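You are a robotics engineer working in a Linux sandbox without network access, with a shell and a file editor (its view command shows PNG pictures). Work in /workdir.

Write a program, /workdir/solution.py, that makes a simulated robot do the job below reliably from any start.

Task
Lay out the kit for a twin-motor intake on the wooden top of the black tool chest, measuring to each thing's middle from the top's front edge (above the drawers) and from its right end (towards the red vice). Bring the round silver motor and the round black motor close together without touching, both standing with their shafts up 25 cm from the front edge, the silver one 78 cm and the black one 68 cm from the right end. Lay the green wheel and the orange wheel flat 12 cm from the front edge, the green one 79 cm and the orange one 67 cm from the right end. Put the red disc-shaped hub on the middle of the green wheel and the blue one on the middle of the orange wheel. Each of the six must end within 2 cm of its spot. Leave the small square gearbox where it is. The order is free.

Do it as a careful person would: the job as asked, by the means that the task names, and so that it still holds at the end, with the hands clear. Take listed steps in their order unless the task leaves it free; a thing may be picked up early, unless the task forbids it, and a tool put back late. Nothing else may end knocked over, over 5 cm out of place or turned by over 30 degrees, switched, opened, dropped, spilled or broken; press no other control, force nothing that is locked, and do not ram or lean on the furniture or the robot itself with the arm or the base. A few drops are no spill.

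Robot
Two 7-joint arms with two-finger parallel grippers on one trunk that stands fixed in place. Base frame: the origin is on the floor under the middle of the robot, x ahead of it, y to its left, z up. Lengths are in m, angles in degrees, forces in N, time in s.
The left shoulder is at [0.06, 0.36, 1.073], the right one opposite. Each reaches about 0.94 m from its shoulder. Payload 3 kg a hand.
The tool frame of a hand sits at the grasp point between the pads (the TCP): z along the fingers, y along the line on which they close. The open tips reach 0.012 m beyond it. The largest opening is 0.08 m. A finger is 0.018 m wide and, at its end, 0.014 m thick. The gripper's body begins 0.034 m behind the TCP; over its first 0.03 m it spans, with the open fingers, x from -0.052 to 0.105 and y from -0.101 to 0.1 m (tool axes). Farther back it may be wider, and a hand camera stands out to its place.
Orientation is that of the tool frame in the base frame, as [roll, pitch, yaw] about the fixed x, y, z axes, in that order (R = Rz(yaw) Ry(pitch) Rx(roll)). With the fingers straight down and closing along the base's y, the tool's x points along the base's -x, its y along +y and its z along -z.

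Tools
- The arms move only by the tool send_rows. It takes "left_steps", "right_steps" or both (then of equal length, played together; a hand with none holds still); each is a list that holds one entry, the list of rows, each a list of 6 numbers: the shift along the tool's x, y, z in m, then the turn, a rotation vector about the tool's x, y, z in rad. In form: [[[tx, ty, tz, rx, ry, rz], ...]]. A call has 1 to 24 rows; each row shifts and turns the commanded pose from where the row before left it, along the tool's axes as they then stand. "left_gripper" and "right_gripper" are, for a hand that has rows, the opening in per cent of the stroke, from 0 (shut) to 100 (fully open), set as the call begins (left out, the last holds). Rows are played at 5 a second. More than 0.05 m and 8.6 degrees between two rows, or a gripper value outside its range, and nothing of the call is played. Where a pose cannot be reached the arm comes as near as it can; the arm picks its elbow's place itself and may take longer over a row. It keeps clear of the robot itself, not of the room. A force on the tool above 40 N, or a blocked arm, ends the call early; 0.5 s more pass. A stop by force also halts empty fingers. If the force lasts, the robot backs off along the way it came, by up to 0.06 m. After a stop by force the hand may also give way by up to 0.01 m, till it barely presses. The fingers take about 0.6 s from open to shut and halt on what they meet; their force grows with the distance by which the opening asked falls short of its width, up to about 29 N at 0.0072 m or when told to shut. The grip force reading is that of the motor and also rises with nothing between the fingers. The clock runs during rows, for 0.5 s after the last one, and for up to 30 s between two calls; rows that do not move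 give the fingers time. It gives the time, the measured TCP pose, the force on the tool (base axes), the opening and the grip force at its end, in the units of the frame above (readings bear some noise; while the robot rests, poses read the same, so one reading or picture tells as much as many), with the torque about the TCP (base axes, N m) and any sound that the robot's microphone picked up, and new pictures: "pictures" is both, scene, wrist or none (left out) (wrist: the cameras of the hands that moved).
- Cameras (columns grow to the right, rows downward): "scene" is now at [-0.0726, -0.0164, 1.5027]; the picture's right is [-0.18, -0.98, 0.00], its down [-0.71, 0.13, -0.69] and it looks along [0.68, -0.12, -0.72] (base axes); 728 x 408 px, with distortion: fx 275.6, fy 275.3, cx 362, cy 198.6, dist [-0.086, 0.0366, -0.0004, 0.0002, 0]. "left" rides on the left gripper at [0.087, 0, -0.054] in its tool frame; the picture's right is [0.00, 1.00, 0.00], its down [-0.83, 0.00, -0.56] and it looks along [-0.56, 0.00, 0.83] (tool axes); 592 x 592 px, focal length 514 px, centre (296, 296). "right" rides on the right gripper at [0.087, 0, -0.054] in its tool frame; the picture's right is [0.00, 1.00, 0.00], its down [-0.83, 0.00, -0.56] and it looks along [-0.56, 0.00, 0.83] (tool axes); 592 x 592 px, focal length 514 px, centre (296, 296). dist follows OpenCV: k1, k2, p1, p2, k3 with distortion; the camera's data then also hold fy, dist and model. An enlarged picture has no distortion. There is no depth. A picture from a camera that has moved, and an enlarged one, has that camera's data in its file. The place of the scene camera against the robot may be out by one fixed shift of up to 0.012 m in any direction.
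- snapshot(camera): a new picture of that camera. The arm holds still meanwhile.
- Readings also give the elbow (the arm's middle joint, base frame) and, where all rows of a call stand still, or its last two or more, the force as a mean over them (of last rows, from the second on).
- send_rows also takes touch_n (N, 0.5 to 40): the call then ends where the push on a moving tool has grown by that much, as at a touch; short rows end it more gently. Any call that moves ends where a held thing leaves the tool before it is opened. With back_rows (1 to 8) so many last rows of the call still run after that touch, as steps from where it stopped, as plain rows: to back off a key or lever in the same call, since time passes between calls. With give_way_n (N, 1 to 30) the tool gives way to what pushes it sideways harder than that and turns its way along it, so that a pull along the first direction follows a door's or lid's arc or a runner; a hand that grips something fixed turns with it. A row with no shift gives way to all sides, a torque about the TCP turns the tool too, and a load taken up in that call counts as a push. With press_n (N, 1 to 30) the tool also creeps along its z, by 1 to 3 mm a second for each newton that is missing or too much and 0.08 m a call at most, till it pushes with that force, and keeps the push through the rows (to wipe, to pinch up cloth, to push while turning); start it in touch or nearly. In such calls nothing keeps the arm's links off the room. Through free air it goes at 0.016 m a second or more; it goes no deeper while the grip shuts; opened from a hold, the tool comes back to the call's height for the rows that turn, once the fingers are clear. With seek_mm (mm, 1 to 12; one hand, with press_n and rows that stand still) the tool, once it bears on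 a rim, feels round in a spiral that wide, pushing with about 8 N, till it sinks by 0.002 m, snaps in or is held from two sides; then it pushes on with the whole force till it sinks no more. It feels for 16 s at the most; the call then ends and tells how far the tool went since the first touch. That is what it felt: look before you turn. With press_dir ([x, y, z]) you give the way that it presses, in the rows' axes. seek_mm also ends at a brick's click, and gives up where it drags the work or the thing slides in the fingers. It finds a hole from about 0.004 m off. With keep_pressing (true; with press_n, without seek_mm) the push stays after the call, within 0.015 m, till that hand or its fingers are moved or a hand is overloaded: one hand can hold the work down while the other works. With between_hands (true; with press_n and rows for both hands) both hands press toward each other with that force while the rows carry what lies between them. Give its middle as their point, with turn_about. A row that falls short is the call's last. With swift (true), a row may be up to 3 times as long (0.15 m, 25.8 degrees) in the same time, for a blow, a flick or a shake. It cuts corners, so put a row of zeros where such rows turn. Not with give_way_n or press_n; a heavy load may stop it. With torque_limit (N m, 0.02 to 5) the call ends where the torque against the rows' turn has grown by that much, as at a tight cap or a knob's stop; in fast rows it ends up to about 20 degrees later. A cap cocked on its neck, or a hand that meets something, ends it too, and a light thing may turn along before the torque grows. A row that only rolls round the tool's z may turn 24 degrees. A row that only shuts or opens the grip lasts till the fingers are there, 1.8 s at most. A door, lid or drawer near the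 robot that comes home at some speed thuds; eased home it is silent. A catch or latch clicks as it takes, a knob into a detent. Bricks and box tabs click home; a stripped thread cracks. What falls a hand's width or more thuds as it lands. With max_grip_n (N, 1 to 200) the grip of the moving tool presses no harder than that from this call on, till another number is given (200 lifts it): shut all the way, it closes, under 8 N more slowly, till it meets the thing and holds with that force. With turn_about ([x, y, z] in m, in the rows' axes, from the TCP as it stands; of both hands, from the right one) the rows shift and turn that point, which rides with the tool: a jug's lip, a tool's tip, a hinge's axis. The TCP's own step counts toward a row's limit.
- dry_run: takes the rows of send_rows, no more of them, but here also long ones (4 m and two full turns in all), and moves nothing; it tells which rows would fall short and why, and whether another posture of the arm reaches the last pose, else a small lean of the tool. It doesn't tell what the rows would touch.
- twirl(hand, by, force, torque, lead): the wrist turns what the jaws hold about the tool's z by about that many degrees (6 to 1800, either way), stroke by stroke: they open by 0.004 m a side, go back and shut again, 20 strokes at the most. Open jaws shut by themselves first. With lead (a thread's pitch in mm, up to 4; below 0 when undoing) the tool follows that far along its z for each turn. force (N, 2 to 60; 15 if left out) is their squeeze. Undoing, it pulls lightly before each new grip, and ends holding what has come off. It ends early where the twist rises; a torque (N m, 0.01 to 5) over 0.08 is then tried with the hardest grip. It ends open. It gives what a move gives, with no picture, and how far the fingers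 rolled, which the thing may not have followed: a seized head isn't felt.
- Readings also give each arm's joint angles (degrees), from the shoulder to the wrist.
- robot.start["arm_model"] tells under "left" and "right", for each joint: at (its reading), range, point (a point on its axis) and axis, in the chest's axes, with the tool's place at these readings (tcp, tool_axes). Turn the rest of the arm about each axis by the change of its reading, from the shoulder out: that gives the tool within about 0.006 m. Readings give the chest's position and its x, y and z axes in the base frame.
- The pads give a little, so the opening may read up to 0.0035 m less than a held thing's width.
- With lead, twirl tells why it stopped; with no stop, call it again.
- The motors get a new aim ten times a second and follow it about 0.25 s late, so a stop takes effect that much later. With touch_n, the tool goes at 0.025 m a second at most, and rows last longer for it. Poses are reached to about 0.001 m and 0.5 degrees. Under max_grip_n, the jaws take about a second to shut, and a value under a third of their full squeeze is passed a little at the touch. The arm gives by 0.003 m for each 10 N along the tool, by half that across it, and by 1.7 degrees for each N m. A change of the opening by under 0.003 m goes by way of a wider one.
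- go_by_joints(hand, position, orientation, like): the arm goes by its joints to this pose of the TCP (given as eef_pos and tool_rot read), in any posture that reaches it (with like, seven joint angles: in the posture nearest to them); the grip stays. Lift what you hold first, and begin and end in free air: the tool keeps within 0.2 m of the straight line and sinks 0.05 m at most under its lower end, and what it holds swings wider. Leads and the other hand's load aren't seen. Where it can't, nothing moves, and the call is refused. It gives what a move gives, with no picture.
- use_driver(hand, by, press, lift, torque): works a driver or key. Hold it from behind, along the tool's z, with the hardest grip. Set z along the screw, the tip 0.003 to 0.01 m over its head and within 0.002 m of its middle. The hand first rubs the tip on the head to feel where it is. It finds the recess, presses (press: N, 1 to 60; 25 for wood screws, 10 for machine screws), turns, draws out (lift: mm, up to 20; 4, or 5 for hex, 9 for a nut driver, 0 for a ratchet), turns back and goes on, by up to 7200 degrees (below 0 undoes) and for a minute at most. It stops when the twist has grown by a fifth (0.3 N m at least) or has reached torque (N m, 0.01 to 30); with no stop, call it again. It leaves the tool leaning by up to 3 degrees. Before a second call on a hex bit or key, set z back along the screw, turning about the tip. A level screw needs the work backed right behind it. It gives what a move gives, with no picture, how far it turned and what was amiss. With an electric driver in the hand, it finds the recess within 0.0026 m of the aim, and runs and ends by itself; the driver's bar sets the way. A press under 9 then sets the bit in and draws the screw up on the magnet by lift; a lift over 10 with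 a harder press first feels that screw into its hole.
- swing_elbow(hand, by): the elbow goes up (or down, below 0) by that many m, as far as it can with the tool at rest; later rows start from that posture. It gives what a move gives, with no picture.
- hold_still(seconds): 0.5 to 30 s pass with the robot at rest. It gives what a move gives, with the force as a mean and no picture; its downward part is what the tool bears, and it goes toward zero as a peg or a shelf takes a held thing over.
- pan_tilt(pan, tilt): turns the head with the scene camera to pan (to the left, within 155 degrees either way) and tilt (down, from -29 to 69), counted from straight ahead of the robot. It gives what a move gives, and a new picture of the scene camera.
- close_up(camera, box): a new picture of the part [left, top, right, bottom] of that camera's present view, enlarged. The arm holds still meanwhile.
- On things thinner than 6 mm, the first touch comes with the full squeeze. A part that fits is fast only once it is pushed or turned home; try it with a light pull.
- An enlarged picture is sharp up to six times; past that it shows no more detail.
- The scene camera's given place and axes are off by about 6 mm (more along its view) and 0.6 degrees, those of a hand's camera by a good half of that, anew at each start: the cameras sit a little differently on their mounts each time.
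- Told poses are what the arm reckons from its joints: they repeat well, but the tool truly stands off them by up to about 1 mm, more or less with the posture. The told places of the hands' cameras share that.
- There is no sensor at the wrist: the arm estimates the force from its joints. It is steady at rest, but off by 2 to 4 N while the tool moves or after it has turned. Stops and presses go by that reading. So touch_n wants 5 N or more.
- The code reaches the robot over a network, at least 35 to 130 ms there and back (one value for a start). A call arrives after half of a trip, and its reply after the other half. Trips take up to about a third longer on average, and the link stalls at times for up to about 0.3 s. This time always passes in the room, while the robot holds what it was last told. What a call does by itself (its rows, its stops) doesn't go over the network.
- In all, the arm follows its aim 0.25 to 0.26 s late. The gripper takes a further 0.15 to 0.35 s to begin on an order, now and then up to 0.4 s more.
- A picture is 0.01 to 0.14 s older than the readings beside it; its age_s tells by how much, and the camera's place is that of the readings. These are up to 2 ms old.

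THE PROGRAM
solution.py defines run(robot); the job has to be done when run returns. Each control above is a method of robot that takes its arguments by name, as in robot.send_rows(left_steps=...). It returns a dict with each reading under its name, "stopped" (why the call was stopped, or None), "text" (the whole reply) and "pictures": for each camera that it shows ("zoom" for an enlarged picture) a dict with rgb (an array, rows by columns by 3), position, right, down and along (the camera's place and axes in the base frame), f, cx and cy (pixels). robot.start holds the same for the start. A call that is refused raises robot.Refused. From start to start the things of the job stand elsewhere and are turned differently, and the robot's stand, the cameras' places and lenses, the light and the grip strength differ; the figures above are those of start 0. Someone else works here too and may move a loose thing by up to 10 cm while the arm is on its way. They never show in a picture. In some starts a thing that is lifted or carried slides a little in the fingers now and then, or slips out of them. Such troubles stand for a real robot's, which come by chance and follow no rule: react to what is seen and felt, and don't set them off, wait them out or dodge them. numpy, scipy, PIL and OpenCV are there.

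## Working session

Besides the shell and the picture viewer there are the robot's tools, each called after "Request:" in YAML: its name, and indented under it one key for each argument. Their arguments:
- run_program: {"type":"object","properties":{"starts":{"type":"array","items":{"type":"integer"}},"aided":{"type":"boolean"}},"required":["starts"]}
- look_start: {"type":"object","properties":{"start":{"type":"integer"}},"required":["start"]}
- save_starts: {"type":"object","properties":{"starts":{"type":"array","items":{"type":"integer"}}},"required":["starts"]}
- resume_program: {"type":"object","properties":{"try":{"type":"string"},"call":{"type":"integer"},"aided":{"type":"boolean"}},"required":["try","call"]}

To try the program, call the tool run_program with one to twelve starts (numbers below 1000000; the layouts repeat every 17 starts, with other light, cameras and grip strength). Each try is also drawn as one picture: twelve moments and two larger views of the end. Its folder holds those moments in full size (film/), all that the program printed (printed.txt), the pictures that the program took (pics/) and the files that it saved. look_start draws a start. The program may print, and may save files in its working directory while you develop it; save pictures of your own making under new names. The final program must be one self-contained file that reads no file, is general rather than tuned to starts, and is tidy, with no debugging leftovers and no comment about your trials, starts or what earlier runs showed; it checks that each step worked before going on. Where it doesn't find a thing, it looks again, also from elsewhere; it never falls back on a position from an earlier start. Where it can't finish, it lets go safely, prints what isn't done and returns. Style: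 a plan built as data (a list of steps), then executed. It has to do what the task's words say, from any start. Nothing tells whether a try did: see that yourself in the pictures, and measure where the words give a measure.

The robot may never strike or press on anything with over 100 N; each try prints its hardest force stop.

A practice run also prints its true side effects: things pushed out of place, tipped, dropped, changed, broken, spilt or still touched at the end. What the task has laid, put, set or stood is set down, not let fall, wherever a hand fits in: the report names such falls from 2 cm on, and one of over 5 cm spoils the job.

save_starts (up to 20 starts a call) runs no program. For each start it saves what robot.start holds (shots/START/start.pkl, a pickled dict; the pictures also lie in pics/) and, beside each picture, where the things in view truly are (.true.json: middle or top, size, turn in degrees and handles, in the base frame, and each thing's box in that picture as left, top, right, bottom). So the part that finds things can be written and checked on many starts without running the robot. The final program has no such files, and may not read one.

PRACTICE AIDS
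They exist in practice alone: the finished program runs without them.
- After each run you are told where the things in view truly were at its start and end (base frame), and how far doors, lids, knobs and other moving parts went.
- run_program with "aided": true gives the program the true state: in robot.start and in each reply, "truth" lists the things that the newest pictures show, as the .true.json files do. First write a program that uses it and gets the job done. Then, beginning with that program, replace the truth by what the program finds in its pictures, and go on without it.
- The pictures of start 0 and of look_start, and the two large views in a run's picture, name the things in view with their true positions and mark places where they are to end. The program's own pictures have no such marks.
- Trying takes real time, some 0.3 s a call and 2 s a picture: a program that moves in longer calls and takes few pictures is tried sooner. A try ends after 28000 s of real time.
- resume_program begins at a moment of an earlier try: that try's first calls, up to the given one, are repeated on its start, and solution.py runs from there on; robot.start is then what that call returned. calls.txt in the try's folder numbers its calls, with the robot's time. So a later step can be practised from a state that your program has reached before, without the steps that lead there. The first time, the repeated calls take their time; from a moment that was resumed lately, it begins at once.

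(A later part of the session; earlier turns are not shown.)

View /tmp/s.png

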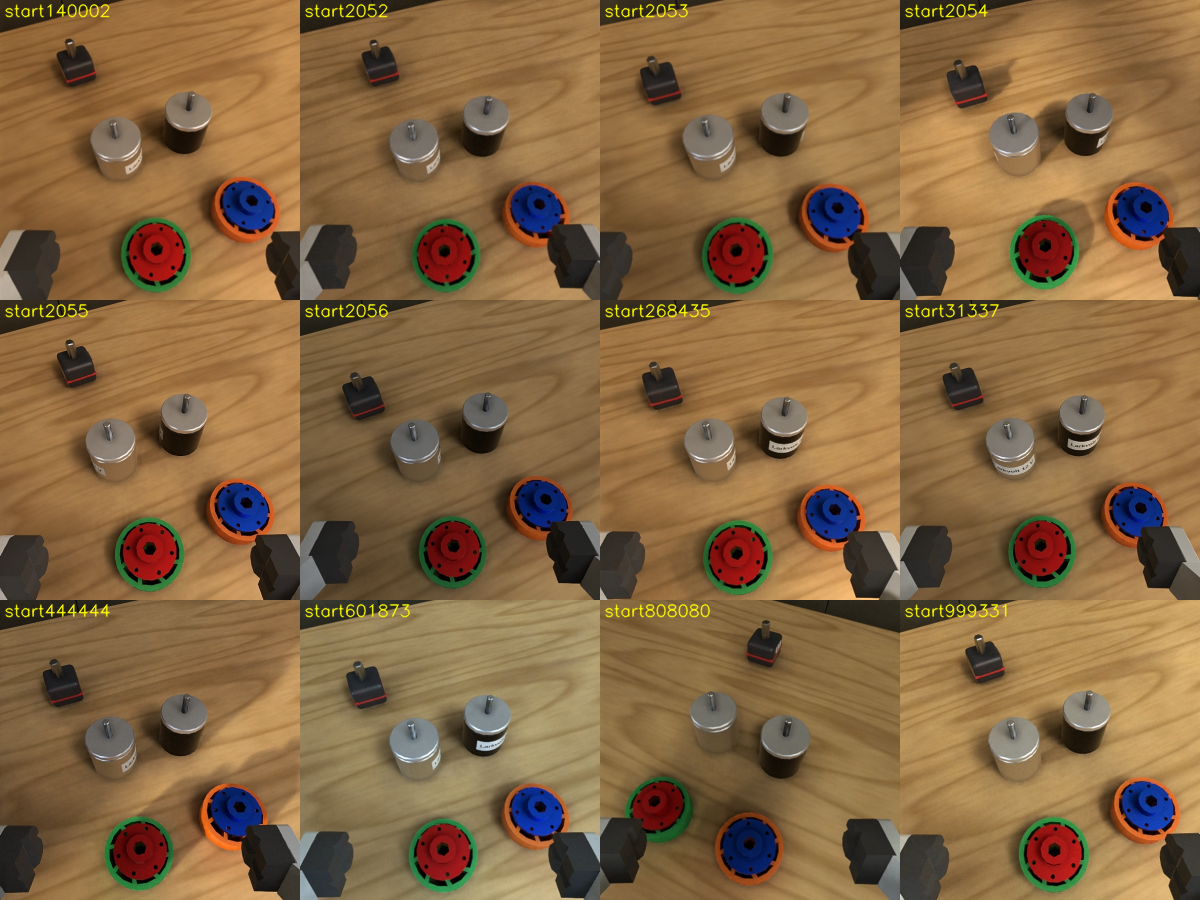

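View /workdir/runs/020_start808080/film.png

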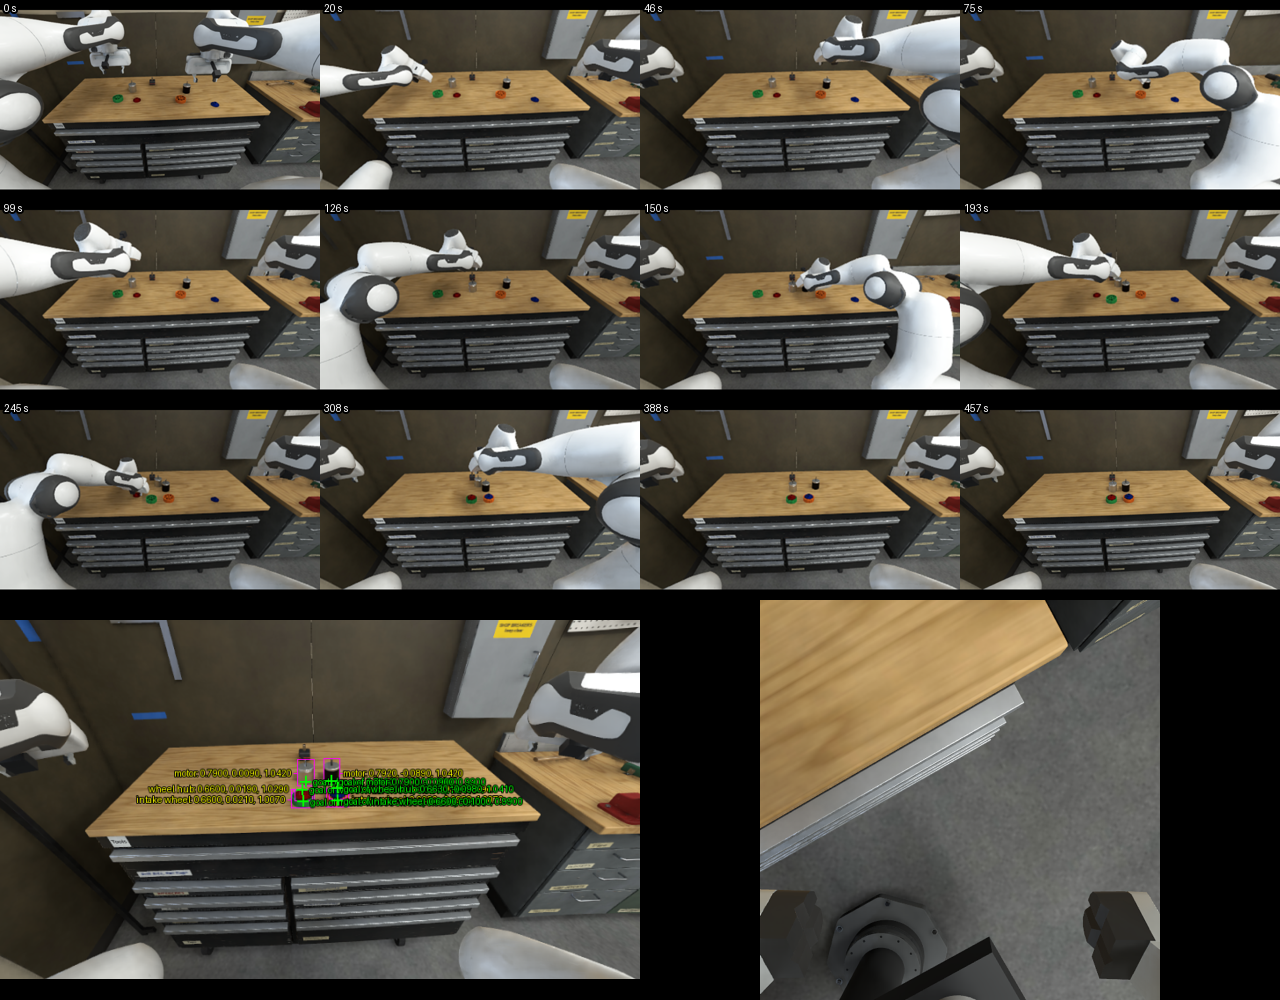

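```bash
cd /workdir && ls runs/020_start808080/pics | tr '\n' ' '; ls dev src; sed -n 1,560p solution.py
```

```text
000_left.json 000_left.png 000_right.json 000_right.png 000_scene.json 000_scene.png 001_scene.json 001_scene.png 002_zoom.json 002_zoom.png 003_zoom.json 003_zoom.png 009_left.json 009_left.png 012_left.json 012_left.png 017_left.json 017_left.png 020_left.json 020_left.png 022_left.json 022_left.png 024_left.json 024_left.png 030_right.json 030_right.png 032_right.json 032_right.png 038_right.json 038_right.png 040_right.json 040_right.png 042_right.json 042_right.png 048_right.json 048_right.png 050_right.json 050_right.png 053_right.json 053_right.png 055_right.json 055_right.png 057_right.json 057_right.png 060_right.json 060_right.png 062_right.json 062_right.png 065_right.json 065_right.png 069_left.json 069_left.png 071_left.json 071_left.png 075_left.json 075_left.png 089_left.json 089_left.png 093_right.json 093_right.png 096_right.json 096_right.png 109_right.json 109_right.png 113_left.json 113_left.png 117_left.json 117_left.png 131_left.json 131_left.png 134_right.json 134_right.png 138_right.json 138_right.png 151_right.json 151_right.png 155_left.json 155_left.png 157_left.json 157_left.png 160_left.json 160_left.png 175_left.json 175_left.png 178_right.json 178_right.png 180_right.json 180_right.png 184_right.json 184_right.png 199_right.json 199_right.png 201_right.json 201_right.png 204_right.json 204_right.png 206_right.json 206_right.png 208_right.json 208_right.png 211_left.json 211_left.png 215_right.json 215_right.png 218_right.json 218_right.png 230_right.json 230_right.png 232_right.json 232_right.png 238_left.json 238_left.png 249_left.json 249_left.png 253_right.json 253_right.png 256_right.json 256_right.png 268_right.json 268_right.png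 271_left.json 271_left.png 274_right.json 274_right.png 278_left.json 278_left.png 280_left.json 280_left.png 283_right.json 283_right.png 285_right.json 285_right.png 287_right.json 287_right.png 289_right.json 289_right.png dev:
colstat.py
data.py
ed.py
ends.py
mont.py
moves.py
offjob.py
pics.py
rawpic.py
show.py
simplan.py
sol.py
val1.py
val2.py
val3.py
val4.py
val5.py
val6.py
val7.py
wrap.py
x_lean.py
x_scr.py
x_shuttle.py
xbase.py

src:
10_head.py
20_geometry.py
30_arm.py
40_sight.py
45_motors.py
50_job.py
"""Lays out the kit for a twin-motor intake on the wooden top of the tool chest.

The head camera finds the top roughly. The hand cameras, calibrated on a part of the kit,
measure its front edge, its right end and the things on it. Each part is then looked at,
gripped, carried round the others, set down by touch and looked at again.

The hands work with the camera on the far side and the fingers tilted away from the robot:
that gives a longer reach and a view from straight above. Lengths are in m, angles in degrees.
"""
from collections import deque, namedtuple
from contextlib import suppress
from dataclasses import dataclass
from itertools import product

import cv2
import numpy as np
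from scipy.ndimage import gaussian_filter1d
from scipy.optimize import least_squares
from scipy.spatial.transform import Rotation


# ---------------------------------------------------------------- the job, as data

@dataclass(frozen=True)
class Shape:
    """A kind of thing, and how it is held."""
    tiers: tuple             # upright cylinders, as (radius, foot, head)
    gaps: tuple = ()         # the least and the most between fingers that hold it
    opening: float = 0.08    # of the fingers as they come and go
    tip_height: float = 0.0  # of the fingers' lowest corner above its foot
    tilts: tuple = ()        # of the hand, the best first

    @property
    def radius(self):
        return self.tiers[0][0]

    @property
    def height(self):
        return self.tiers[-1][2]


MOTOR = Shape(((0.030, 0.0, 0.066), (0.004, 0.066, 0.095)), (0.053, 0.065), 0.08, 0.038,
              (36, 42, 48, 54, 60))
WHEEL = Shape(((0.038, 0.0, 0.025),), (0.069, 0.079), 0.08, 0.002, (22, 30, 12, 38, 0))
HUB = Shape(((0.029, 0.0, 0.004), (0.0135, 0.004, 0.018)), (0.02, 0.032), 0.05, 0.0055,
            (14, 22, 6, 30, 38, 0))
LEANING_HUB = Shape(((0.029, 0.0, 0.05),), (0.015, 0.062), 0.08, 0.0055, HUB.tilts)
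GEARBOX = Shape(((0.035, 0.0, 0.046), (0.006, 0.046, 0.070)))
MOTOR_CAP = (0.0298, 0.062, 0.065)

# A spot is (from the right end, from the front edge), or the name of the part to lie on.
Kind = namedtuple("Kind", "shape colour spot")
THINGS = {
    "silver motor": Kind(MOTOR, "silver", (0.78, 0.25)),
    "black motor": Kind(MOTOR, "black", (0.68, 0.25)),
    "green wheel": Kind(WHEEL, "green", (0.79, 0.12)),
    "orange wheel": Kind(WHEEL, "orange", (0.67, 0.12)),
    "red hub": Kind(HUB, "red", "green wheel"),
    "blue hub": Kind(HUB, "blue", "orange wheel"),
    "gearbox": Kind(GEARBOX, "black", None),
}
KIT = [name for name, kind in THINGS.items() if kind.spot]
MOTORS, WHEELS, HUBS = ([name for name in KIT if THINGS[name].shape is shape]
                        for shape in (MOTOR, WHEEL, HUB))
COLOURED = WHEELS + HUBS

# The action names a method of Job; the job can't go on without a vital step.
Step = namedtuple("Step", "action arguments vital", defaults=[(), False])


def measuring_steps():
    return [Step("find_top", vital=True),
            Step("park", ("right",), vital=True),
            Step("park", ("left",), vital=True),
            Step("calibrate", ("left",)),
            Step("calibrate", ("right",)),
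            Step("measure_edges", vital=True)]


def laying_steps():
    return [Step("survey"), *(Step("lay", (name,)) for name in KIT), Step("inspect")]


def build_plan():
    return measuring_steps() + laying_steps()


ALLOWED = 0.02         # how far from its spot a part may end
CLOSE_ENOUGH = 0.007   # a part seen farther off than this is laid again
CLEAR_HEIGHT = 0.14    # of the TCP over the top, where an empty hand passes over everything
CARRY_HEIGHT = 0.016   # of a carried part over what lies under it
TOUCH_N = 7
TOP_SIZE = (1.48, 0.62)
TOP_THICKNESS = 0.03


class Trouble(Exception):
    """A step didn't work out."""


# ---------------------------------------------------------------- geometry

UP = np.array([0.0, 0.0, 1.0])
Pose = namedtuple("Pose", "point axes")


def unit(vector):
    return vector / np.linalg.norm(vector, axis=-1, keepdims=True)


def apart(a, b):
    """Distance as seen from above."""
    return np.linalg.norm(np.asarray(a)[..., :2] - np.asarray(b)[..., :2], axis=-1)


def level(heading):
    """The level unit vector with that heading."""
    return np.array([np.cos(np.radians(heading)), np.sin(np.radians(heading)), 0.0])


def heading_of(vector):
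    return float(np.degrees(np.arctan2(vector[1], vector[0])))


def turned(rotation_vector):
    return Rotation.from_rotvec(rotation_vector).as_matrix()


def raised(pose, by):
    return Pose(pose.point + by * UP, pose.axes)


def at_height(pose, z):
    return raised(pose, z - pose.point[2])


def blend(a, b, share):
    """The pose that lies that share of the way from a to b."""
    turn = Rotation.from_matrix(a.axes.T @ b.axes).as_rotvec()
    return Pose(a.point + share * (b.point - a.point), a.axes @ turned(share * turn))


def poses_between(a, b, spacing=0.016):
    """Poses from a to b, so close that no point of the hand moves much more than the spacing."""
    way = apart(a.point, b.point) + 0.1 * Rotation.from_matrix(a.axes.T @ b.axes).magnitude()
    return (blend(a, b, share) for share in np.linspace(0, 1, 2 + int(way / spacing)))


def tool_axes(heading, tilt):
    """Fingers tilted from straight down towards the heading, the camera on that side."""
    sin, cos = np.sin(np.radians(tilt)), np.cos(np.radians(tilt))
    x, z = cos * level(heading) + sin * UP, sin * level(heading) - cos * UP
    return np.column_stack([x, np.cross(z, x), z])


def tip_drop(axes):
    """How far the fingers' lowest corner lies under the TCP."""
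    return 0.012 * abs(axes[2, 2]) + 0.009 * abs(axes[2, 0])


@dataclass
class Top:
    """The wooden top: its front right corner and the heading from its front to its back."""
    corner: np.ndarray
    facing: float

    @property
    def z(self):
        return self.corner[2]

    def point(self, from_right, from_front):
        return self.corner + from_right * level(self.facing + 90) + from_front * level(self.facing)

    def measure(self, points):
        """How far the points lie from the right end and from the front edge."""
        offset = points - self.corner
        return offset @ level(self.facing + 90), offset @ level(self.facing)

    def holds(self, points, margin):
        """Whether the points lie over the top, by more than the margin."""
        along, depth = self.measure(points)
        return ((margin < along) & (along < TOP_SIZE[0] - margin)
                & (margin < depth) & (depth < TOP_SIZE[1] - margin))


# ---------------------------------------------------------------- the arms

CAMERA_POINT = np.array([0.087, 0.0, -0.054])
CAMERA_AXES = np.column_stack([[0, 1, 0], unit(np.array([-0.827, 0, -0.562])),
                               unit(np.array([-0.562, 0, 0.827]))])
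WRIST_BEHIND, WRIST_ASIDE = 0.207, 0.088   # the wrist's place from the TCP
WRIST_SPAN = (0.25, 0.714)                 # its usable distance from the shoulder
STILL = [0.0] * 6


def box_points(low, high, spacing=0.011):
    """Points on the faces of a box."""
    ticks = [np.linspace(a, b, int(np.ceil((b - a) / spacing)) + 1) for a, b in zip(low, high)]
    points = np.stack(np.meshgrid(*ticks), -1).reshape(-1, 3)
    return points[(np.isclose(points, low) | np.isclose(points, high)).any(axis=1)]


HAND_BODY = np.vstack([box_points((-0.052, -0.101, -0.11), (0.04, 0.101, -0.034)),
                       box_points((0.04, -0.03, -0.09), (0.11, 0.03, -0.034)),
                       box_points((-0.05, -0.05, -0.24), (0.05, 0.05, -0.11), 0.02)])
FINGER = np.vstack([box_points((-0.009, 0.0, -0.01), (0.009, 0.015, 0.012), 0.008),
                    box_points((-0.011, 0.0, -0.034), (0.011, 0.026, -0.012), 0.008)])
WRIST_UNDERSIDE = np.array([radius * level(heading) - 0.062 * UP
                            for radius in (0.025, 0.05, 0.075, 0.1)
                            for heading in range(0, 360, 15)])


def rows_along(start, poses, pace):
    """The rows that lead from the start through the poses, at most pace long each."""
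    rows = []
    for goal in poses:
        shift = goal.point - start.point
        turn = Rotation.from_matrix(start.axes.T @ goal.axes).as_rotvec()
        count = int(max(np.linalg.norm(shift) / pace,
                        np.linalg.norm(turn) / min(0.13, 4 * pace)) + 0.9999)
        for row in range(count):
            axes = start.axes @ turned(turn * row / count)
            rows.append((np.concatenate([axes.T @ shift, turn]) / count).tolist())
        start = goal
    return rows


class Arm:
    """One arm with its gripper and its camera."""

    def __init__(self, robot, side, readings):
        self.robot, self.side, self.readings = robot, side, readings
        self.outward = 1 if side == "left" else -1
        self.shoulder = (np.array(robot.start["chest position"])
                         + robot.start["arm_model"][side]["point"][0])
        self.camera_error = np.zeros(6)
        self.parked = False

    @property
    def pose(self):
        angles = self.readings[f"{self.side}_tool_rot"]
        return Pose(np.array(self.readings[f"{self.side}_eef_pos"]),
                    Rotation.from_euler("xyz", angles, degrees=True).as_matrix())

    @property
    def gap(self):
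        return self.readings[f"{self.side}_finger_gap"]

    @property
    def twisted(self):
        """Whether the upper arm or the forearm has rolled far towards the end of its range."""
        angles = self.readings[f"{self.side}_joint angles"]
        return abs(angles[2]) > 75 or abs(angles[4]) > 95

    def bearing(self, point):
        return heading_of(point - self.shoulder)

    def wrist(self, pose):
        """Where the wrist is when the hand has that pose."""
        along = pose.axes[:, 2]
        out = pose.point - WRIST_BEHIND * along - self.shoulder
        return self.shoulder + out - WRIST_ASIDE * unit(out - (out @ along) * along)

    def spare_reach(self, pose):
        """How far the pose lies within the arm's reach; below 0 if it is too far or too near."""
        span = np.linalg.norm(self.wrist(pose) - self.shoulder)
        return min(span - WRIST_SPAN[0], WRIST_SPAN[1] - span)

    def bulk(self, pose, opening):
        """Points all over the hand and under the wrist."""
        finger = FINGER + [0, opening / 2, 0]
        hand = np.vstack([HAND_BODY, finger, finger * [1, -1, 1]])
        return np.vstack([pose.point + hand @ pose.axes.T, self.wrist(pose) + WRIST_UNDERSIDE])

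    def viewpoint(self, target, height, lean=0, turn=0):
        """The pose in reach that best aims the camera at the target, from that height over it.

        The view leans away from the shoulder by lean and is turned outward by turn.
        """
        bearing = self.bearing(target)
        for more in (0, 5, -5, 10, -10, 15, -15, 20, -20, 25, -25, 30, -30, 35, 40, 45, 50):
            for share in (1, 0.7, 0.4):
                back = height * np.tan(np.radians(np.clip(lean + more, -35, 55)))
                eye = target + height * UP - back * level(bearing)
                along = unit(target - eye)
                right = unit(np.cross(along, level(bearing + self.outward * turn * share)))
                axes = np.column_stack([right, np.cross(along, right), along]) @ CAMERA_AXES.T
                pose = Pose(eye - axes @ CAMERA_POINT, axes)
                if self.spare_reach(pose) > 0.01:
                    return pose
        raise Trouble(f"the {self.side} camera can't be brought to look there")

    def play(self, rows, **options):
        """Plays the rows. Gives why they were stopped, or None."""
        self.parked = False
        for first in range(0, len(rows), 24):
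            steps = {f"{self.side}_steps": [rows[first:first + 24]]}
            reply = self.robot.send_rows(**steps, **options)
            self.readings.update(reply)
            if reply["stopped"]:
                return reply["stopped"]
        return None

    def move(self, poses, pace=0.035, **options):
        """Goes through the poses along straight lines, and has to get there."""
        stopped = self.play(rows_along(self.pose, poses, pace) + [STILL] * 2, **options)
        if stopped or np.linalg.norm(self.pose.point - poses[-1].point) > 0.015:
            raise Trouble(f"the {self.side} hand didn't get there ({stopped or 'out of reach'})")

    def feel_towards(self, pose):
        """Goes slowly towards the pose till the hand meets something. Gives the way left."""
        for _ in range(4):
            before = self.pose.point
            stopped = self.play(rows_along(self.pose, [pose], 0.004), touch_n=TOUCH_N)
            if not stopped or np.linalg.norm(self.pose.point - before) < 0.0015:
                break
        return self.pose.point[2] - pose.point[2]

    def swing(self, goal):
        """Goes to the goal on an arc round the shoulder."""
        def rotated(pose, by):
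            spin = turned(np.radians(by) * UP)
            return Pose(self.shoulder + spin @ (pose.point - self.shoulder), spin @ pose.axes)

        start = self.pose
        arc = self.bearing(goal.point) - self.bearing(start.point)
        shares = np.linspace(0, 1, 2 + int(abs(arc) / 15))[1:]
        self.move([rotated(blend(start, rotated(goal, -arc), s), s * arc) for s in shares])

    def rise(self, z, pace=0.02):
        """Goes up to that height, drawing in as far as the reach asks for."""
        for _ in range(12):
            if self.pose.point[2] > z - 0.005:
                return
            goal = at_height(self.pose, z)
            while np.linalg.norm(self.wrist(goal) - self.shoulder) > WRIST_SPAN[1]:
                goal = Pose(goal.point - 0.003 * level(self.bearing(goal.point)), goal.axes)
            stopped = self.play(rows_along(self.pose, [goal], pace) + [STILL] * 2)
            if stopped and "left the tool" not in stopped:
                break
        raise Trouble(f"the {self.side} hand can't be taken up")

    def fold_to(self, pose):
        """Goes to the pose by its joints, elbow up and wrist flipped."""
        angles = Rotation.from_matrix(pose.axes).as_euler("xyz", degrees=True)
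        like = [-self.outward * self.bearing(pose.point), -40, 0, 135, 0, 50, -180]
        reply = self.robot.go_by_joints(hand=self.side, position=pose.point.tolist(),
                                        orientation=angles.tolist(), like=like)
        self.readings.update(reply)
        if reply["stopped"]:
            raise Trouble(f"the {self.side} arm was stopped: {reply['stopped']}")

    def set_fingers(self, opening):
        self.play([STILL], **{f"{self.side}_gripper": min(100.0, opening / 0.08 * 100)})

    def view(self):
        picture = self.robot.snapshot(camera=self.side)["pictures"][self.side]
        return View(picture, self.camera_error, self.gap)


# ---------------------------------------------------------------- pictures

# share: how much of the thing's outline was seen; rays: through it, in the camera's axes
Sighting = namedtuple("Sighting", "foot share rays leaning", defaults=[1.0, None, False])

# The channel in which a colour outshines the wood, and the one in which it falls behind.
CHANNELS = {"green": (1, 0), "orange": (0, 2), "red": (0, 1), "blue": (2, 0), "grey": (2, 0)}
USUAL_WOOD = np.array([0.27, -0.46, 4.8], np.float32)
SPOKES = np.array([level(heading) for heading in range(0, 360, 4)])


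class View:
    """A picture with its camera. Colours are log ratios, taken against those of the wood."""

    def __init__(self, picture, error=np.zeros(6), finger_gap=None):
        self.picture = picture
        self.eye, self.axes = self.placed(error)
        self.f = picture["f"]
        self.lens = np.array([[self.f, 0, picture["cx"] - 0.5],
                              [0, picture.get("fy", self.f), picture["cy"] - 0.5], [0, 0, 1]])
        self.distortion = np.array(picture.get("dist", np.zeros(5)), float)
        rgb = cv2.GaussianBlur(picture["rgb"].astype(np.float32), (0, 0), 0.9) + 6
        red, green, blue = cv2.split(rgb)
        tone = np.log(np.dstack([red / green, blue / green, green]))
        wooden = (np.abs(tone - USUAL_WOOD) < [0.2, 0.22, 0.9]).all(axis=2)
        wood = np.median(tone[wooden], axis=0) if wooden.mean() > 0.02 else USUAL_WOOD
        self.red, self.blue, self.light = cv2.split(tone - wood)
        self.balanced = rgb / np.exp(wood[2] + np.array([wood[0], 0, wood[1]], np.float32))
        self.free = self.unhidden(finger_gap)

    def placed(self, error):
        """The camera's place and axes, put right by its error (a shift and a turn)."""
        axes = np.column_stack([self.picture[key] for key in ("right", "down", "along")])
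        return self.picture["position"] + axes @ error[:3], axes @ turned(error[3:])

    def unhidden(self, finger_gap):
        """The pixels that lie clear of the picture's border and of the hand's own fingers."""
        free = np.zeros(self.light.shape, np.uint8)
        free[3:-3, 3:-3] = 1
        if finger_gap is not None:
            finger = box_points((-0.013, finger_gap / 2 - 0.005, -0.034),
                                (0.014, finger_gap / 2 + 0.03, 0.016), 1)
            for side in (1, -1):
                seen = (finger * [1, side, 1] - CAMERA_POINT) @ CAMERA_AXES @ self.lens.T
                corners = (seen[:, :2] / seen[:, 2:]).astype(np.int32)
                cv2.fillConvexPoly(free, cv2.convexHull(corners), 0)
        return free.astype(bool)

    def mask(self, colour):
        """The pixels that have the colour."""
        red, blue, light = self.red, self.blue, self.light
        return {
            "wood": lambda: (np.abs(red) < 0.14) & (np.abs(blue + 0.03) < 0.18) & (light > -1.1),
            "grey": lambda: (blue - red > 0.3) & (np.abs(red + 0.22) < 0.22) & (blue < 0.7)
                            & (blue > 0.15),
            "green": lambda: (red < -0.55) & (blue < 0.3),
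            "orange": lambda: (red > 0.25) & (blue < -0.1) & (red - blue > 0.6)
                              | (red > 0.2) & (blue < -0.08) & (light > -0.4),
            "red": lambda: (red > 0.7) & (blue > 0.02),
            "blue": lambda: (red < -0.45) & (blue > 0.65),
        }[colour]().astype(np.uint8)

    def strength(self, colour):
        """How much of the colour each pixel has: none on wood, be it lit or in shadow."""
        more, less = CHANNELS[colour]
        return np.maximum(self.balanced[..., more] - self.balanced[..., less], 0)

    def rays(self, pixels):
        """The directions in the room through these pixels."""
        pixels = np.asarray(pixels, float).reshape(-1, 1, 2)
        flat = cv2.undistortPoints(pixels, self.lens, self.distortion)[:, 0]
        return np.column_stack([flat, np.ones(len(flat))]) @ self.axes.T

    def onto(self, pixels, z):
        """Where the pixels lie on the level plane at that height."""
        return self.behind(self.eye + self.rays(pixels), z)

    def behind(self, points, z):
        """What the points hide of the level plane at that height."""
        rays = points - self.eye
        return self.eye + rays * (z - self.eye[2]) / np.minimum(rays[..., 2:], -1e-3)

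    def sample(self, image, points):
        """What an image of this view holds at a grid of points in the room; NaN where hidden."""
        seen = (points - self.eye) @ self.axes @ self.lens.T
        pixels = np.clip(seen[..., :2] / np.maximum(seen[..., 2:], 1e-3), -9, 9999)
        shown = np.where(self.free, image, np.nan).astype(np.float32)
        return cv2.remap(shown, pixels.astype(np.float32), None, cv2.INTER_LINEAR,
                         borderMode=cv2.BORDER_REPLICATE)

    def outlines(self, mask, most):
        """The unhidden outline pixels of the largest patches of a mask."""
        contours = cv2.findContours(mask, cv2.RETR_EXTERNAL, cv2.CHAIN_APPROX_NONE)[0]
        contours = sorted(contours, key=lambda contour: -cv2.contourArea(cv2.convexHull(contour)))
        largest = [contour[:, 0] for contour in contours[:most]]
        unhidden = [pixels[self.free[pixels[:, 1], pixels[:, 0]]] for pixels in largest]
        return [pixels for pixels in unhidden if len(pixels) >= 20]


def rings(middle, radii):
    """Points on level circles round the middle, one row for each radius."""
    return middle + np.array(radii)[:, None, None] * SPOKES


def misses(eye, rays, tier, foot):
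    """By how much each ray passes outside a cylinder of a thing at foot (one place, or many)."""
    radius, low, high = tier
    slope = rays[:, :2] / rays[:, 2:]
    foot = np.asarray(foot)[..., None, :]
    at_foot = eye[:2] + slope * (foot[..., 2:] - eye[2]) - foot[..., :2]
    nearest = np.clip(-(at_foot * slope).sum(-1) / ((slope ** 2).sum(-1) + 1e-12), low, high)
    return np.linalg.norm(at_foot + slope * nearest[..., None], axis=-1) - radius


def edge_misses(eye, rays, tier, foot):
    """By how much each ray misses the cylinder's outline or its upper rim, whichever is nearer."""
    radius, _, high = tier
    outline, rim = misses(eye, rays, tier, foot), misses(eye, rays, (radius, high, high), foot)
    return np.where(np.abs(rim) < np.abs(outline), rim, outline)


def guess_foot(view, outline, tier, z=None):
    """Where a cylinder with this outline stands at height z; without z its size tells how far."""
    radius, low, high = tier
    rays = unit(view.rays(outline[::1 + len(outline) // 120]))
    middle = unit(rays.mean(axis=0))
    if rays[:, 2].max() > -0.1:
        return None
    if z is None:
        with_side = 2 * radius * abs(middle[2]) + (high - low) * np.linalg.norm(middle[:2])
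        distance = max(2 * radius, with_side) / np.linalg.norm(rays[:, None] - rays, axis=-1).max()
    else:
        distance = (z + (low + high) / 2 - view.eye[2]) / middle[2]
    ticks = np.linspace(-radius, radius, 25)
    trials = (view.eye + distance * middle - (low + high) / 2 * UP
              + np.stack(np.meshgrid(ticks, ticks, [0.0]), -1).reshape(-1, 3))
    return trials[np.minimum(np.abs(misses(view.eye, rays, tier, trials)), 0.005).sum(1).argmin()]


def fit_rim(view, strength, tier, foot, free_height=False):
    """Fits a cylinder near foot to where the strength of its colour drops, all round it."""
    radius, low, high = tier
    free_axes = np.eye(3)[:3 if free_height else 2]
    for reach in (0.007, 0.004, 0.003):
        distance = np.linalg.norm(foot - view.eye)
        slack = max(0.001, 1.3 * distance / view.f, 0.009 * radius / distance)
        rim = foot + radius * SPOKES
        rim[:, 2] += np.where(((rim - view.eye) * SPOKES).sum(axis=1) > 0, high, low)
        steps = np.arange(-reach - 0.003, reach + 0.003, 0.0001)
        profiles = view.sample(strength, rim[:, None] + steps[:, None] * SPOKES[:, None])
        shown = np.isfinite(profiles).all(axis=1)
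        if shown.sum() < 20:
            return None
        smooth = gaussian_filter1d(profiles[shown], 5, axis=1)
        edge = 30 + np.gradient(smooth, axis=1)[:, 30:-30].argmin(axis=1)
        inside, outside = (smooth[np.arange(len(edge)), edge + by] for by in (-22, 22))
        sharp = (inside > 0.06) & (inside - outside > np.maximum(0.05, 0.4 * inside))
        if sharp.sum() < 20:
            return None
        rays = (rim[shown] + steps[edge, None] * SPOKES[shown])[sharp] - view.eye
        fit = least_squares(
            lambda shift: edge_misses(view.eye, rays, tier, foot + shift @ free_axes),
            np.zeros(len(free_axes)), loss="cauchy", f_scale=max(reach / 4, 0.75 * slack),
            x_scale=0.01, gtol=1e-12)
        foot = foot + fit.x @ free_axes
    fits = np.abs(fit.fun) < slack
    return Sighting(foot, fits.sum() / len(SPOKES), rays[fits] @ view.axes)


def find_coloured(view, name, z=None):
    """The best sighting of a wheel or hub that lies flat at height z (or at any), or None."""
    shape, colour, _ = THINGS[name]
    tier, mask = shape.tiers[0], view.mask(colour)

    def rim_has_colour(foot):
        rim = view.sample(mask, rings(foot + tier[2] * UP, [shape.radius - 0.003]))
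        return np.nansum(rim) > 0.4 * np.isfinite(rim).sum()

    guesses = [guess_foot(view, outline, tier, z) for outline in view.outlines(mask, 3)]
    fits = [fit_rim(view, view.strength(colour), tier, guess, z is None)
            for guess in guesses if guess is not None]
    return max((fit for fit in fits if fit and fit.share >= 0.5 and rim_has_colour(fit.foot)),
               key=lambda fit: fit.share, default=None)


def find_leaning(view, name, z):
    """A sighting of a hub in any posture on the plane at z, seen whole and from above, or None."""
    mask = view.mask(THINGS[name].colour)
    for outline in view.outlines(mask, 1):
        points = view.onto(outline, z + HUB.height)
        (x, y), radius = cv2.minEnclosingCircle(1000 * points[:, :2].astype(np.float32))
        middle = np.array([x / 1000, y / 1000, z + HUB.height])
        filled = view.sample(mask, rings(middle, (0.014, 0.02, 0.026, 0.034))).mean()
        if (abs(radius / 1000 - HUB.radius) < 0.005 and filled > 0.3
                and apart(middle, view.eye) < 0.6 * (view.eye[2] - z)):
            return Sighting(middle - HUB.height * UP, leaning=True)
    return None


def fit_camera(sightings, shape):
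```

```bash
cd /workdir && sed -n 640,1151p solution.py
```

```text
    side = rings(foot + np.arange(0.005, 0.052, 0.002)[:, None, None] * UP, [MOTOR.radius])
    wood = rings(foot, (0.04, 0.05, 0.06, 0.07))
    darker = (brightness(view, wood[:, facing > 0.17], 30)
              - brightness(view, side[:, facing > 0.64], 20, needed=0.9))
    return "black" if darker > 0.8 else "silver" if darker < 0.5 else None


def find_metal(view, top):
    """Sightings of the standing motors, by their grey end caps, and of the gearbox (or None)."""
    motors, gearbox = [], None
    for middle in grey_discs(view, top):
        foot = view.behind(middle, top.z + 0.036) - 0.036 * UP
        if is_gearbox(view, foot):
            gearbox = gearbox or Sighting(foot)
        else:
            foot = middle - MOTOR_CAP[1] * UP
            motors.append(fit_rim(view, view.strength("grey"), MOTOR_CAP, foot))
    return [motor for motor in motors if motor and motor.share >= 0.45], gearbox


# ---------------------------------------------------------------- doing the job

Transfer = namedtuple("Transfer", "arm pick place")
TURNS = range(-24, 150, 12)   # of a gripping hand, outward from its arm
CALIBRATION_VIEWS = ((0.36, 0, 0, 0.0), (0.24, 0, -25, 0.04), (0.24, -25, 0, 0.0),
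                     (0.25, 20, 0, 0.0), (0.24, 0, 30, -0.04), (0.24, 0, 75, 0.0))


class Job:
    """What is known of the top and the things on it, and the actions of the plan."""

    def __init__(self, robot):
        self.robot = robot
        readings = dict(robot.start)
        self.arms = {side: Arm(robot, side, readings) for side in ("left", "right")}
        self.top = None
        self.where = {}       # the middle of each thing's foot, as last seen
        self.leaning = {}     # whether it was leaning then
        self.heights = []     # of the top, as measured by each hand
        self.tried = []       # the holds tried in vain, so that the next one differs from them
        self.inspections = 0

    # ---- getting about

    def nearest_arm(self, point):
        return min(self.arms.values(), key=lambda arm: apart(arm.shoulder, point))

    def park(self, side):
        """Takes an arm up and aside, clear of the work and of the other arm, and untwists it."""
        arm = self.arms[side]
        if arm.parked:
            return
        arm.rise(self.top.z + CLEAR_HEIGHT)
        with suppress(Trouble):
            arm.rise(self.top.z + CLEAR_HEIGHT + 0.06)
        for aside, out in ((30, 0.44), (45, 0.5), (20, 0.55)):
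            bearing = self.top.facing + aside * arm.outward
            point = np.append((arm.shoulder + out * level(bearing))[:2], self.top.z + 0.28)
            with suppress(self.robot.Refused):
                arm.fold_to(Pose(point, tool_axes(bearing, 30)))
                arm.parked = True
                return
        raise Trouble(f"the {side} arm can't be taken aside")

    def travel(self, arm, pose):
        """Takes an empty hand to a pose over the top and opens it; the other arm makes way."""
        self.park("right" if arm.side == "left" else "left")
        if arm.twisted:
            self.park(arm.side)
        arm.rise(self.top.z + CLEAR_HEIGHT)
        arm.swing(pose)
        if arm.gap < 0.078:
            arm.set_fingers(0.08)

    def look_at(self, target, height, lean=0, turn=0, arm=None):
        """A view of a place on the top from a hand's camera."""
        arm = arm or self.nearest_arm(target)
        self.travel(arm, arm.viewpoint(np.append(target[:2], self.top.z), height, lean, turn))
        return arm.view()

    # ---- measuring the top

    def find_top(self):
        """Finds the coloured parts with the head camera, and by them the top's height and front."""
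        ahead = self.robot.start["head pan, tilt"][0]
        for pan, tilt in ((0, 35), (25, 30), (-25, 30), (0, 50), (55, 35), (-55, 35)):
            view = View(self.robot.pan_tilt(pan=ahead + pan, tilt=tilt)["pictures"]["scene"])
            feet = {}
            for name in COLOURED:
                if len(feet) < 2 and (foot := self.find_from_head(view, name)) is not None:
                    feet[name] = foot
            if not feet:
                continue
            middle = np.mean(list(feet.values()), axis=0)
            edge = find_edge(view, middle, heading_of(view.eye - middle), 60, 0.008)
            if edge:
                self.where = feet
                self.top = Top(edge[0].mean(axis=0), edge[1] % 360 - 180)
                return
        raise Trouble("the head camera doesn't show the top with the kit on it")

    def find_from_head(self, view, name):
        """The foot of a coloured part, from an enlarged picture of each patch of its colour."""
        for outline in view.outlines(view.mask(THINGS[name].colour), 4):
            if not 0.03 < np.ptp(outline[:, 0]) / view.f < 0.2:
                continue
            corner = np.clip(outline.mean(axis=0) - [64, 36], 0,
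                             np.array(view.light.shape[::-1]) - [128, 72]).astype(int)
            box = corner.tolist() + (corner + [128, 72]).tolist()
            zoom = View(self.robot.close_up(camera="scene", box=box)["pictures"]["zoom"])
            seen = find_coloured(zoom, name)
            if seen and seen.share >= 0.85 and apart(seen.foot, view.eye) < 1.2:
                return seen.foot
        return None

    def calibrate(self, side):
        """Finds how a hand's camera sits, and the top's height, from several views of one part."""
        arm = self.arms[side]
        nearest_first = sorted((name for name in COLOURED if name in self.where),
                               key=lambda name: apart(self.where[name], arm.shoulder))
        for name in nearest_first[:1] * 2 + nearest_first:
            sightings = []
            for height, lean, turn, aside in CALIBRATION_VIEWS:
                target = self.where[name] + aside * level(arm.bearing(self.where[name]) + 90)
                view = self.look_at(target, height, lean, turn, arm)
                seen = find_coloured(view, name)
                if seen:
                    self.where[name] = seen.foot
                    sightings.append((view, seen))
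                    if not self.heights and seen.share >= 0.9:
                        self.top.corner[2] = seen.foot[2]
            if len(sightings) >= len(CALIBRATION_VIEWS) - 1:
                error, foot, misfit = fit_camera(sightings, THINGS[name].shape)
                if misfit < 0.0008:
                    arm.camera_error = error
                    self.heights.append(foot[2])
                    self.top.corner[2] = np.mean(self.heights)
                    return
        raise Trouble(f"the views of the {side} camera don't agree")

    def measure_edges(self):
        """Follows the front edge to the right, looking from above, till the right end shows."""
        along = np.mean([self.top.measure(foot)[0] for foot in self.where.values()])
        front = []
        for _ in range(9):
            target = self.top.point(along, 0.08)
            view = self.look_at(target, 0.38, arm=self.arms["right"])
            along -= 0.17
            edge = find_edge(view, target, self.top.facing + 180, 8)
            if edge:
                front.append(edge[0])
            end = find_edge(view, target, self.top.facing - 90, 8)
            if edge and end:
                break
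        else:
            raise Trouble("the top's right end wasn't found")
        points = np.vstack(front)
        middle = points.mean(axis=0)
        inward = np.append(np.linalg.eigh(np.cov(points[:, :2].T))[1][:, 0], 0.0)
        if np.std(points @ inward) > 0.003:
            raise Trouble("the views of the front edge don't agree")
        line = Top(middle, heading_of(inward * np.sign(inward @ level(self.top.facing))))
        self.top = Top(line.point(np.median(line.measure(end[0])[0]), 0), line.facing)

    # ---- finding the things

    def note(self, view):
        """Takes down where the things in a hand's view are. Gives the sightings by name."""
        seen = {}

        def take_down(name, sighting):
            if name and sighting and self.top.holds(sighting.foot, 0):
                seen[name] = sighting
                self.where[name], self.leaning[name] = sighting.foot, sighting.leaning

        for name in WHEELS:
            take_down(name, find_coloured(view, name, self.top.z))
        for name in HUBS:
            take_down(name, self.find_hub(view, name))
        motors, gearbox = find_metal(view, self.top)
        take_down("gearbox", gearbox)
        for motor in sorted(motors, key=lambda motor: motor.share):
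            take_down(self.which_motor(view, motor), motor)
        return seen

    def find_hub(self, view, name):
        """A sighting of a hub: flat on a wheel, flat on the top or leaning. Or None."""
        def to_wheel(sighting):
            return min((apart(self.where[wheel], sighting.foot) - WHEEL.radius
                        for wheel in WHEELS if wheel in self.where), default=1)

        high = find_coloured(view, name, self.top.z + WHEEL.height)
        if high and to_wheel(high) < 0:
            return high
        low = find_coloured(view, name, self.top.z)
        if low and to_wheel(low) > HUB.radius:
            return low
        return find_leaning(view, name, self.top.z)

    def which_motor(self, view, sighting):
        """The motor known to stand there, else the one of its colour, else the only one missing."""
        for name in MOTORS:
            if name in self.where and apart(self.where[name], sighting.foot) < 0.025:
                return name
        colour = motor_colour(view, self.top, sighting.foot)
        names = [name for name in MOTORS
                 if (THINGS[name].colour == colour if colour else name not in self.where)]
        return names[0] if len(names) == 1 and sighting.share >= 0.65 else None

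    def shape(self, name):
        return LEANING_HUB if self.leaning.get(name) else THINGS[name].shape

    def sweep(self, wanted):
        """Looks over the top, at several slants, till the wanted things have been seen."""
        for name in wanted:
            self.where.pop(name, None)
        for height, lean, depth in ((0.42, 22, 0.23), (0.36, 0, 0.14), (0.36, 25, 0.42)):
            for along in (0.38, 0.62, 0.84, 1.08, 1.3, 0.16):
                target = self.top.point(along, depth)
                if apart(target, self.nearest_arm(target).shoulder) < 1.15:
                    self.note(self.look_at(target, height, lean))
                if all(name in self.where for name in wanted):
                    return
        raise Trouble("not found: " + ", ".join(name for name in wanted if name not in self.where))

    def survey(self):
        """Finds every part, and the gearbox that has to be kept clear of."""
        self.sweep(THINGS)

    def locate(self, name):
        """Looks at a part from close by; if it is gone, from farther off and then everywhere."""
        for _ in range(3):
            if name in self.where:
                aim = self.where[name]
                seen = self.note(self.look_at(aim, 0.3)).get(name)
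                if seen and seen.share >= 0.7 and apart(seen.foot, aim) < 0.05:
                    return
                if seen or name in self.note(self.look_at(aim, 0.4, 30)):
                    continue
            self.sweep([name])
        raise Trouble(f"no clear view of the {name}")

    def spot(self, name):
        """Where the part's foot has to go."""
        spot = THINGS[name].spot
        if isinstance(spot, str):
            return self.where.get(spot, self.spot(spot)) + WHEEL.height * UP
        return self.top.point(*spot)

    def off_spot(self, name):
        if name not in self.where:
            return np.inf
        return np.linalg.norm(self.where[name] - self.spot(name))

    # ---- planning a transfer

    def room(self, points, ignored):
        """The least distance from the points to a thing on the top."""
        gaps = [0.1]
        for name, foot in self.where.items():
            if name != ignored:
                aside, above = apart(points, foot), points[:, 2] - foot[2]
                for radius, _, head in self.shape(name).tiers:
                    gaps.append(np.maximum(aside - max(radius, 0.008), above - head).min())
        return min(gaps)

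    def best_hold(self, arm, name, foot, tilt, wished_turn=0):
        """The best (cost, pose, turn) of a hand that holds the part at foot with that tilt."""
        shape = self.shape(name)
        best = (np.inf, None, 0)
        for turn in sorted(TURNS, key=lambda turn: abs(turn - wished_turn)):
            axes = tool_axes(arm.bearing(foot) + arm.outward * turn, tilt)
            pose = Pose(foot + (shape.tip_height + tip_drop(axes)) * UP, axes)
            spare = min(arm.spare_reach(pose), arm.spare_reach(self.over(pose)))
            cost = abs(turn - wished_turn) / 30 + 200 * max(0.0, 0.015 - spare)
            if cost < best[0] and spare > 0:
                room = self.room(arm.bulk(pose, shape.opening), name)
                cost += 400 * max(0.0, 0.016 - room)
                cost += 2 * sum(np.allclose(axes, tried.axes, atol=0.3) for tried in self.tried
                                if apart(pose.point, tried.point) < 0.01)
                if room > 0.002 and cost < best[0]:
                    best = (cost, pose, turn)
        return best

    def over(self, pose):
        return at_height(pose, self.top.z + CLEAR_HEIGHT)

    def plan_transfer(self, name, goal):
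        """The best arm and poses for taking the part to the goal, or None."""
        best = (np.inf, None)
        for arm in self.arms.values():
            far = 5 * (apart(arm.shoulder, self.where[name]) + apart(arm.shoulder, goal))
            for rank, tilt in enumerate(self.shape(name).tilts):
                if far + rank / 2 < best[0]:
                    pick_cost, pick, turn = self.best_hold(arm, name, self.where[name], tilt)
                    place_cost, place, _ = self.best_hold(arm, name, goal, tilt, turn)
                    cost = far + rank / 2 + pick_cost + place_cost
                    if cost < best[0]:
                        best = (cost, Transfer(arm, pick, place))
        return best[1]

    def plan_route(self, name, arm, pick, place):
        """Poses that lift the held part and take it over its goal, round other things if there
        is such a way. It stays low, so that it can't fall far, and rises only where it has to."""
        shape = self.shape(name)
        hang = shape.tip_height + tip_drop(pick.axes)
        low = self.top.z + hang + CARRY_HEIGHT
        margin = min(0.05, self.top.measure(pick.point)[1] - 0.002)

        def room_at(pose):
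            if arm.spare_reach(pose) < -0.004 or not self.top.holds(pose.point, margin):
                return -1.0
            may_slide = CARRY_HEIGHT if pose.point[2] < low + 0.003 else 0.0
            foot = pose.point - (hang + may_slide) * UP
            underside = rings(foot, [shape.radius / 2, shape.radius])
            return self.room(np.vstack([arm.bulk(pose, shape.gaps[1]), *underside]), name)

        def kept_low(way):
            route = []
            for leg in zip(way, way[1:]):
                lowered = [at_height(pose, low) for pose in leg]
                route += lowered if min(map(room_at, lowered)) > 0.015 else leg
            return route

        half = (place.point - pick.point) / 2
        ticks = np.arange(-0.175, 0.176, 0.025)
        detours = sorted((np.array([x, y, 0.0]) for x in ticks for y in ticks), key=lambda detour:
                         apart(detour, half) + apart(detour, -half) + 0.1 * np.linalg.norm(detour))
        levels = (0.0, HUB.height, WHEEL.height, WHEEL.height + HUB.height, MOTOR.height)
        for extra, berth in product(levels, (0.015, 0.008)):
            z = max(pick.point[2] + CARRY_HEIGHT, place.point[2] + CARRY_HEIGHT, low + extra)
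            start, end = at_height(pick, z), at_height(place, z)
            wanted = min(berth, room_at(start) - 0.002, room_at(end) - 0.002)
            if wanted < -0.002:
                continue
            middle = blend(start, end, 0.5)
            for detour, axes in product(detours, (middle.axes, pick.axes, place.axes)):
                via = Pose(middle.point + detour, axes)
                if all(room_at(pose) >= wanted
                       for goal in (end, start) for pose in poses_between(via, goal)):
                    return kept_low([*poses_between(start, via), *poses_between(via, end)])
        return [start, end]

    # ---- moving a part

    def approach(self, name, goal):
        """Brings the open fingers just over the part, till a last look shows it under them."""
        shape = self.shape(name)
        for _ in range(4):
            transfer = self.plan_transfer(name, goal)
            if not transfer:
                raise Trouble(f"no hand can take the {name} there")
            arm, pick, place = transfer
            expected = self.where[name]
            self.tried.append(pick)
            self.travel(arm, self.over(pick))
            arm.move([raised(pick, shape.height - shape.tip_height + 0.018)], 0.012, touch_n=15)
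            if shape is LEANING_HUB:
                return transfer
            seen = self.note(arm.view()).get(name)
            if seen and apart(seen.foot, expected) < 0.006:
                pick = Pose(pick.point + seen.foot - expected, pick.axes)
                if self.room(arm.bulk(pick, shape.opening), name) > 0:
                    return Transfer(arm, pick, place)
            self.locate(name)
        raise Trouble(f"the {name} isn't where it was seen")

    def grip(self, name, arm, pick):
        """Lowers the fingers round the part, ready to stop at a touch, and shuts them on it."""
        shape = self.shape(name)
        if shape.opening < 0.08:
            arm.set_fingers(shape.opening)
        if shape is WHEEL:
            arm.move([raised(pick, shape.height + 0.003)], 0.004)
        short = arm.feel_towards(pick)
        if short > 0.005:
            raise Trouble(f"the fingers came down on something at the {name}")
        if arm.readings["stopped"]:
            arm.move([raised(arm.pose, 0.0012)], 0.004)
        arm.set_fingers(0)
        if not shape.gaps[0] < arm.gap < shape.gaps[1]:
            raise Trouble(f"the fingers didn't close on the {name}")

    def let_go(self, arm, opening=0.08):
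        """Sets down what the hand may hold, opens it and takes it straight up."""
        if 0.003 < arm.gap < 0.079 and arm.readings[f"{arm.side}_grasp_force"] > 3:
            pose = arm.pose
            arm.feel_towards(at_height(pose, self.top.z + tip_drop(pose.axes) - 0.002))
            arm.set_fingers(max(opening, arm.gap + 0.01))
        clear = self.top.z + CLEAR_HEIGHT
        arm.rise(min(arm.pose.point[2] + 0.03, clear), 0.006)
        arm.rise(clear)

    def carry(self, name, goal):
        """Takes a part to the goal and sets it down there. The hand ends empty, come what may."""
        shape = self.shape(name)
        arm, pick, place = self.approach(name, goal)
        try:
            self.grip(name, arm, pick)
            route = self.plan_route(name, arm, pick, place)
            for poses, pace in ((route[:1], 0.008), (route[1:], 0.016)):
                arm.move(poses, pace)
                if not shape.gaps[0] < arm.gap < shape.gaps[1]:
                    raise Trouble(f"the {name} slipped from the fingers")
            self.tried.clear()
        finally:
            self.where[name] = np.append(arm.pose.point[:2], self.top.z)
            self.let_go(arm, shape.opening)

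    def free_place(self, name):
        """The nearest place for the part that is clear of all spots and other things, or None."""
        taken = [self.spot(other) for other in KIT if other != name]
        taken += [foot for other, foot in self.where.items() if other != name]
        places = [self.top.point(along, depth) for along in np.arange(0.2, 1.3, 0.04)
                  for depth in np.arange(0.08, 0.3, 0.04)]
        places = sorted((place for place in places if apart(taken, place).min() > 0.14),
                        key=lambda place: apart(place, self.where[name]))
        return next((place for place in places[:15] if self.plan_transfer(name, place)), None)

    def next_place(self, name):
        """Where the part can go now: to its spot, or aside if it leans. None if no hand can."""
        if self.leaning[name]:
            return self.free_place(name)
        return self.spot(name) if self.plan_transfer(name, self.spot(name)) else None

    def next_move(self, name):
        """The part to move next so that this one gets to its spot, and where it has to go."""
        def gap(part, foot, other):
            radii = self.shape(part).radius + self.shape(other).radius
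            return apart(self.where[other], foot) - radii

        def lying_on(part):
            return [hub for hub in HUBS if part in WHEELS and hub in self.where
                    and gap(part, self.where[part], hub) < 0]

        others = [other for other in KIT
                  if other in self.where and other not in (name, THINGS[name].spot)]
        in_the_way = lying_on(name) + [other for other in others
                                       if gap(name, self.spot(name), other) < 0.01]
        if not in_the_way:
            if (place := self.next_place(name)) is not None:
                return name, place
            for other in sorted(others, key=self.off_spot, reverse=True):
                foot = self.where.pop(other)
                if self.next_place(name) is not None:
                    in_the_way.append(other)
                self.where[other] = foot
        for other in in_the_way:
            part = (lying_on(other) + [other])[0]
            if (place := self.free_place(part)) is not None:
                return part, place
        raise Trouble(f"no hand can take the {name} to its spot")

    def lay(self, name):
        """Puts a part on its spot, till a look at it shows it there."""
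        base = THINGS[name].spot
        if isinstance(base, str):
            self.lay(base)
        for _ in range(8):
            self.locate(name)
            if self.off_spot(name) < CLOSE_ENOUGH:
                return
            part, goal = self.next_move(name)
            try:
                self.carry(part, goal)
            except Trouble as trouble:
                print(f"Moving the {part}: {trouble}; looking again")
            if part != name:
                self.locate(part)
        raise Trouble(f"the {name} didn't get to its spot")

    def inspect(self):
        """Looks afresh at the whole kit. Gives the steps that put right what is off."""
        self.where.clear()
        for parts, lean in ((MOTORS, 30), (WHEELS, 0)):
            middle = np.mean([self.spot(name) for name in parts], axis=0)
            self.note(self.look_at(middle, 0.33, lean))
        self.inspections += 1
        if max(map(self.off_spot, KIT)) > CLOSE_ENOUGH + 0.003 and self.inspections < 4:
            return laying_steps()
        return []

    def finish(self):
        """Gets the hands clear and tells how the job stands."""
        for side, arm in self.arms.items():
            try:
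                if self.top:
                    self.let_go(arm)
                    self.park(side)
            except (Trouble, self.robot.Refused) as trouble:
                print(f"The {side} arm isn't parked: {trouble}")
        for name in KIT:
            off = self.off_spot(name) if self.inspections else np.inf
            print(f"Done: the {name} lies {off * 1000:.0f} mm from its spot" if off < ALLOWED
                  else f"Not done: the {name} isn't on its spot")


def run(robot):
    """Works through the plan. An action may add steps; only a vital one that fails ends the job."""
    job = Job(robot)
    plan = deque(build_plan())
    try:
        while plan:
            step = plan.popleft()
            try:
                plan.extend(getattr(job, step.action)(*step.arguments) or [])
            except (Trouble, robot.Refused) as trouble:
                print(f"Step '{step.action}' failed: {trouble}")
                if step.vital:
                    break
    finally:
        job.finish()
```

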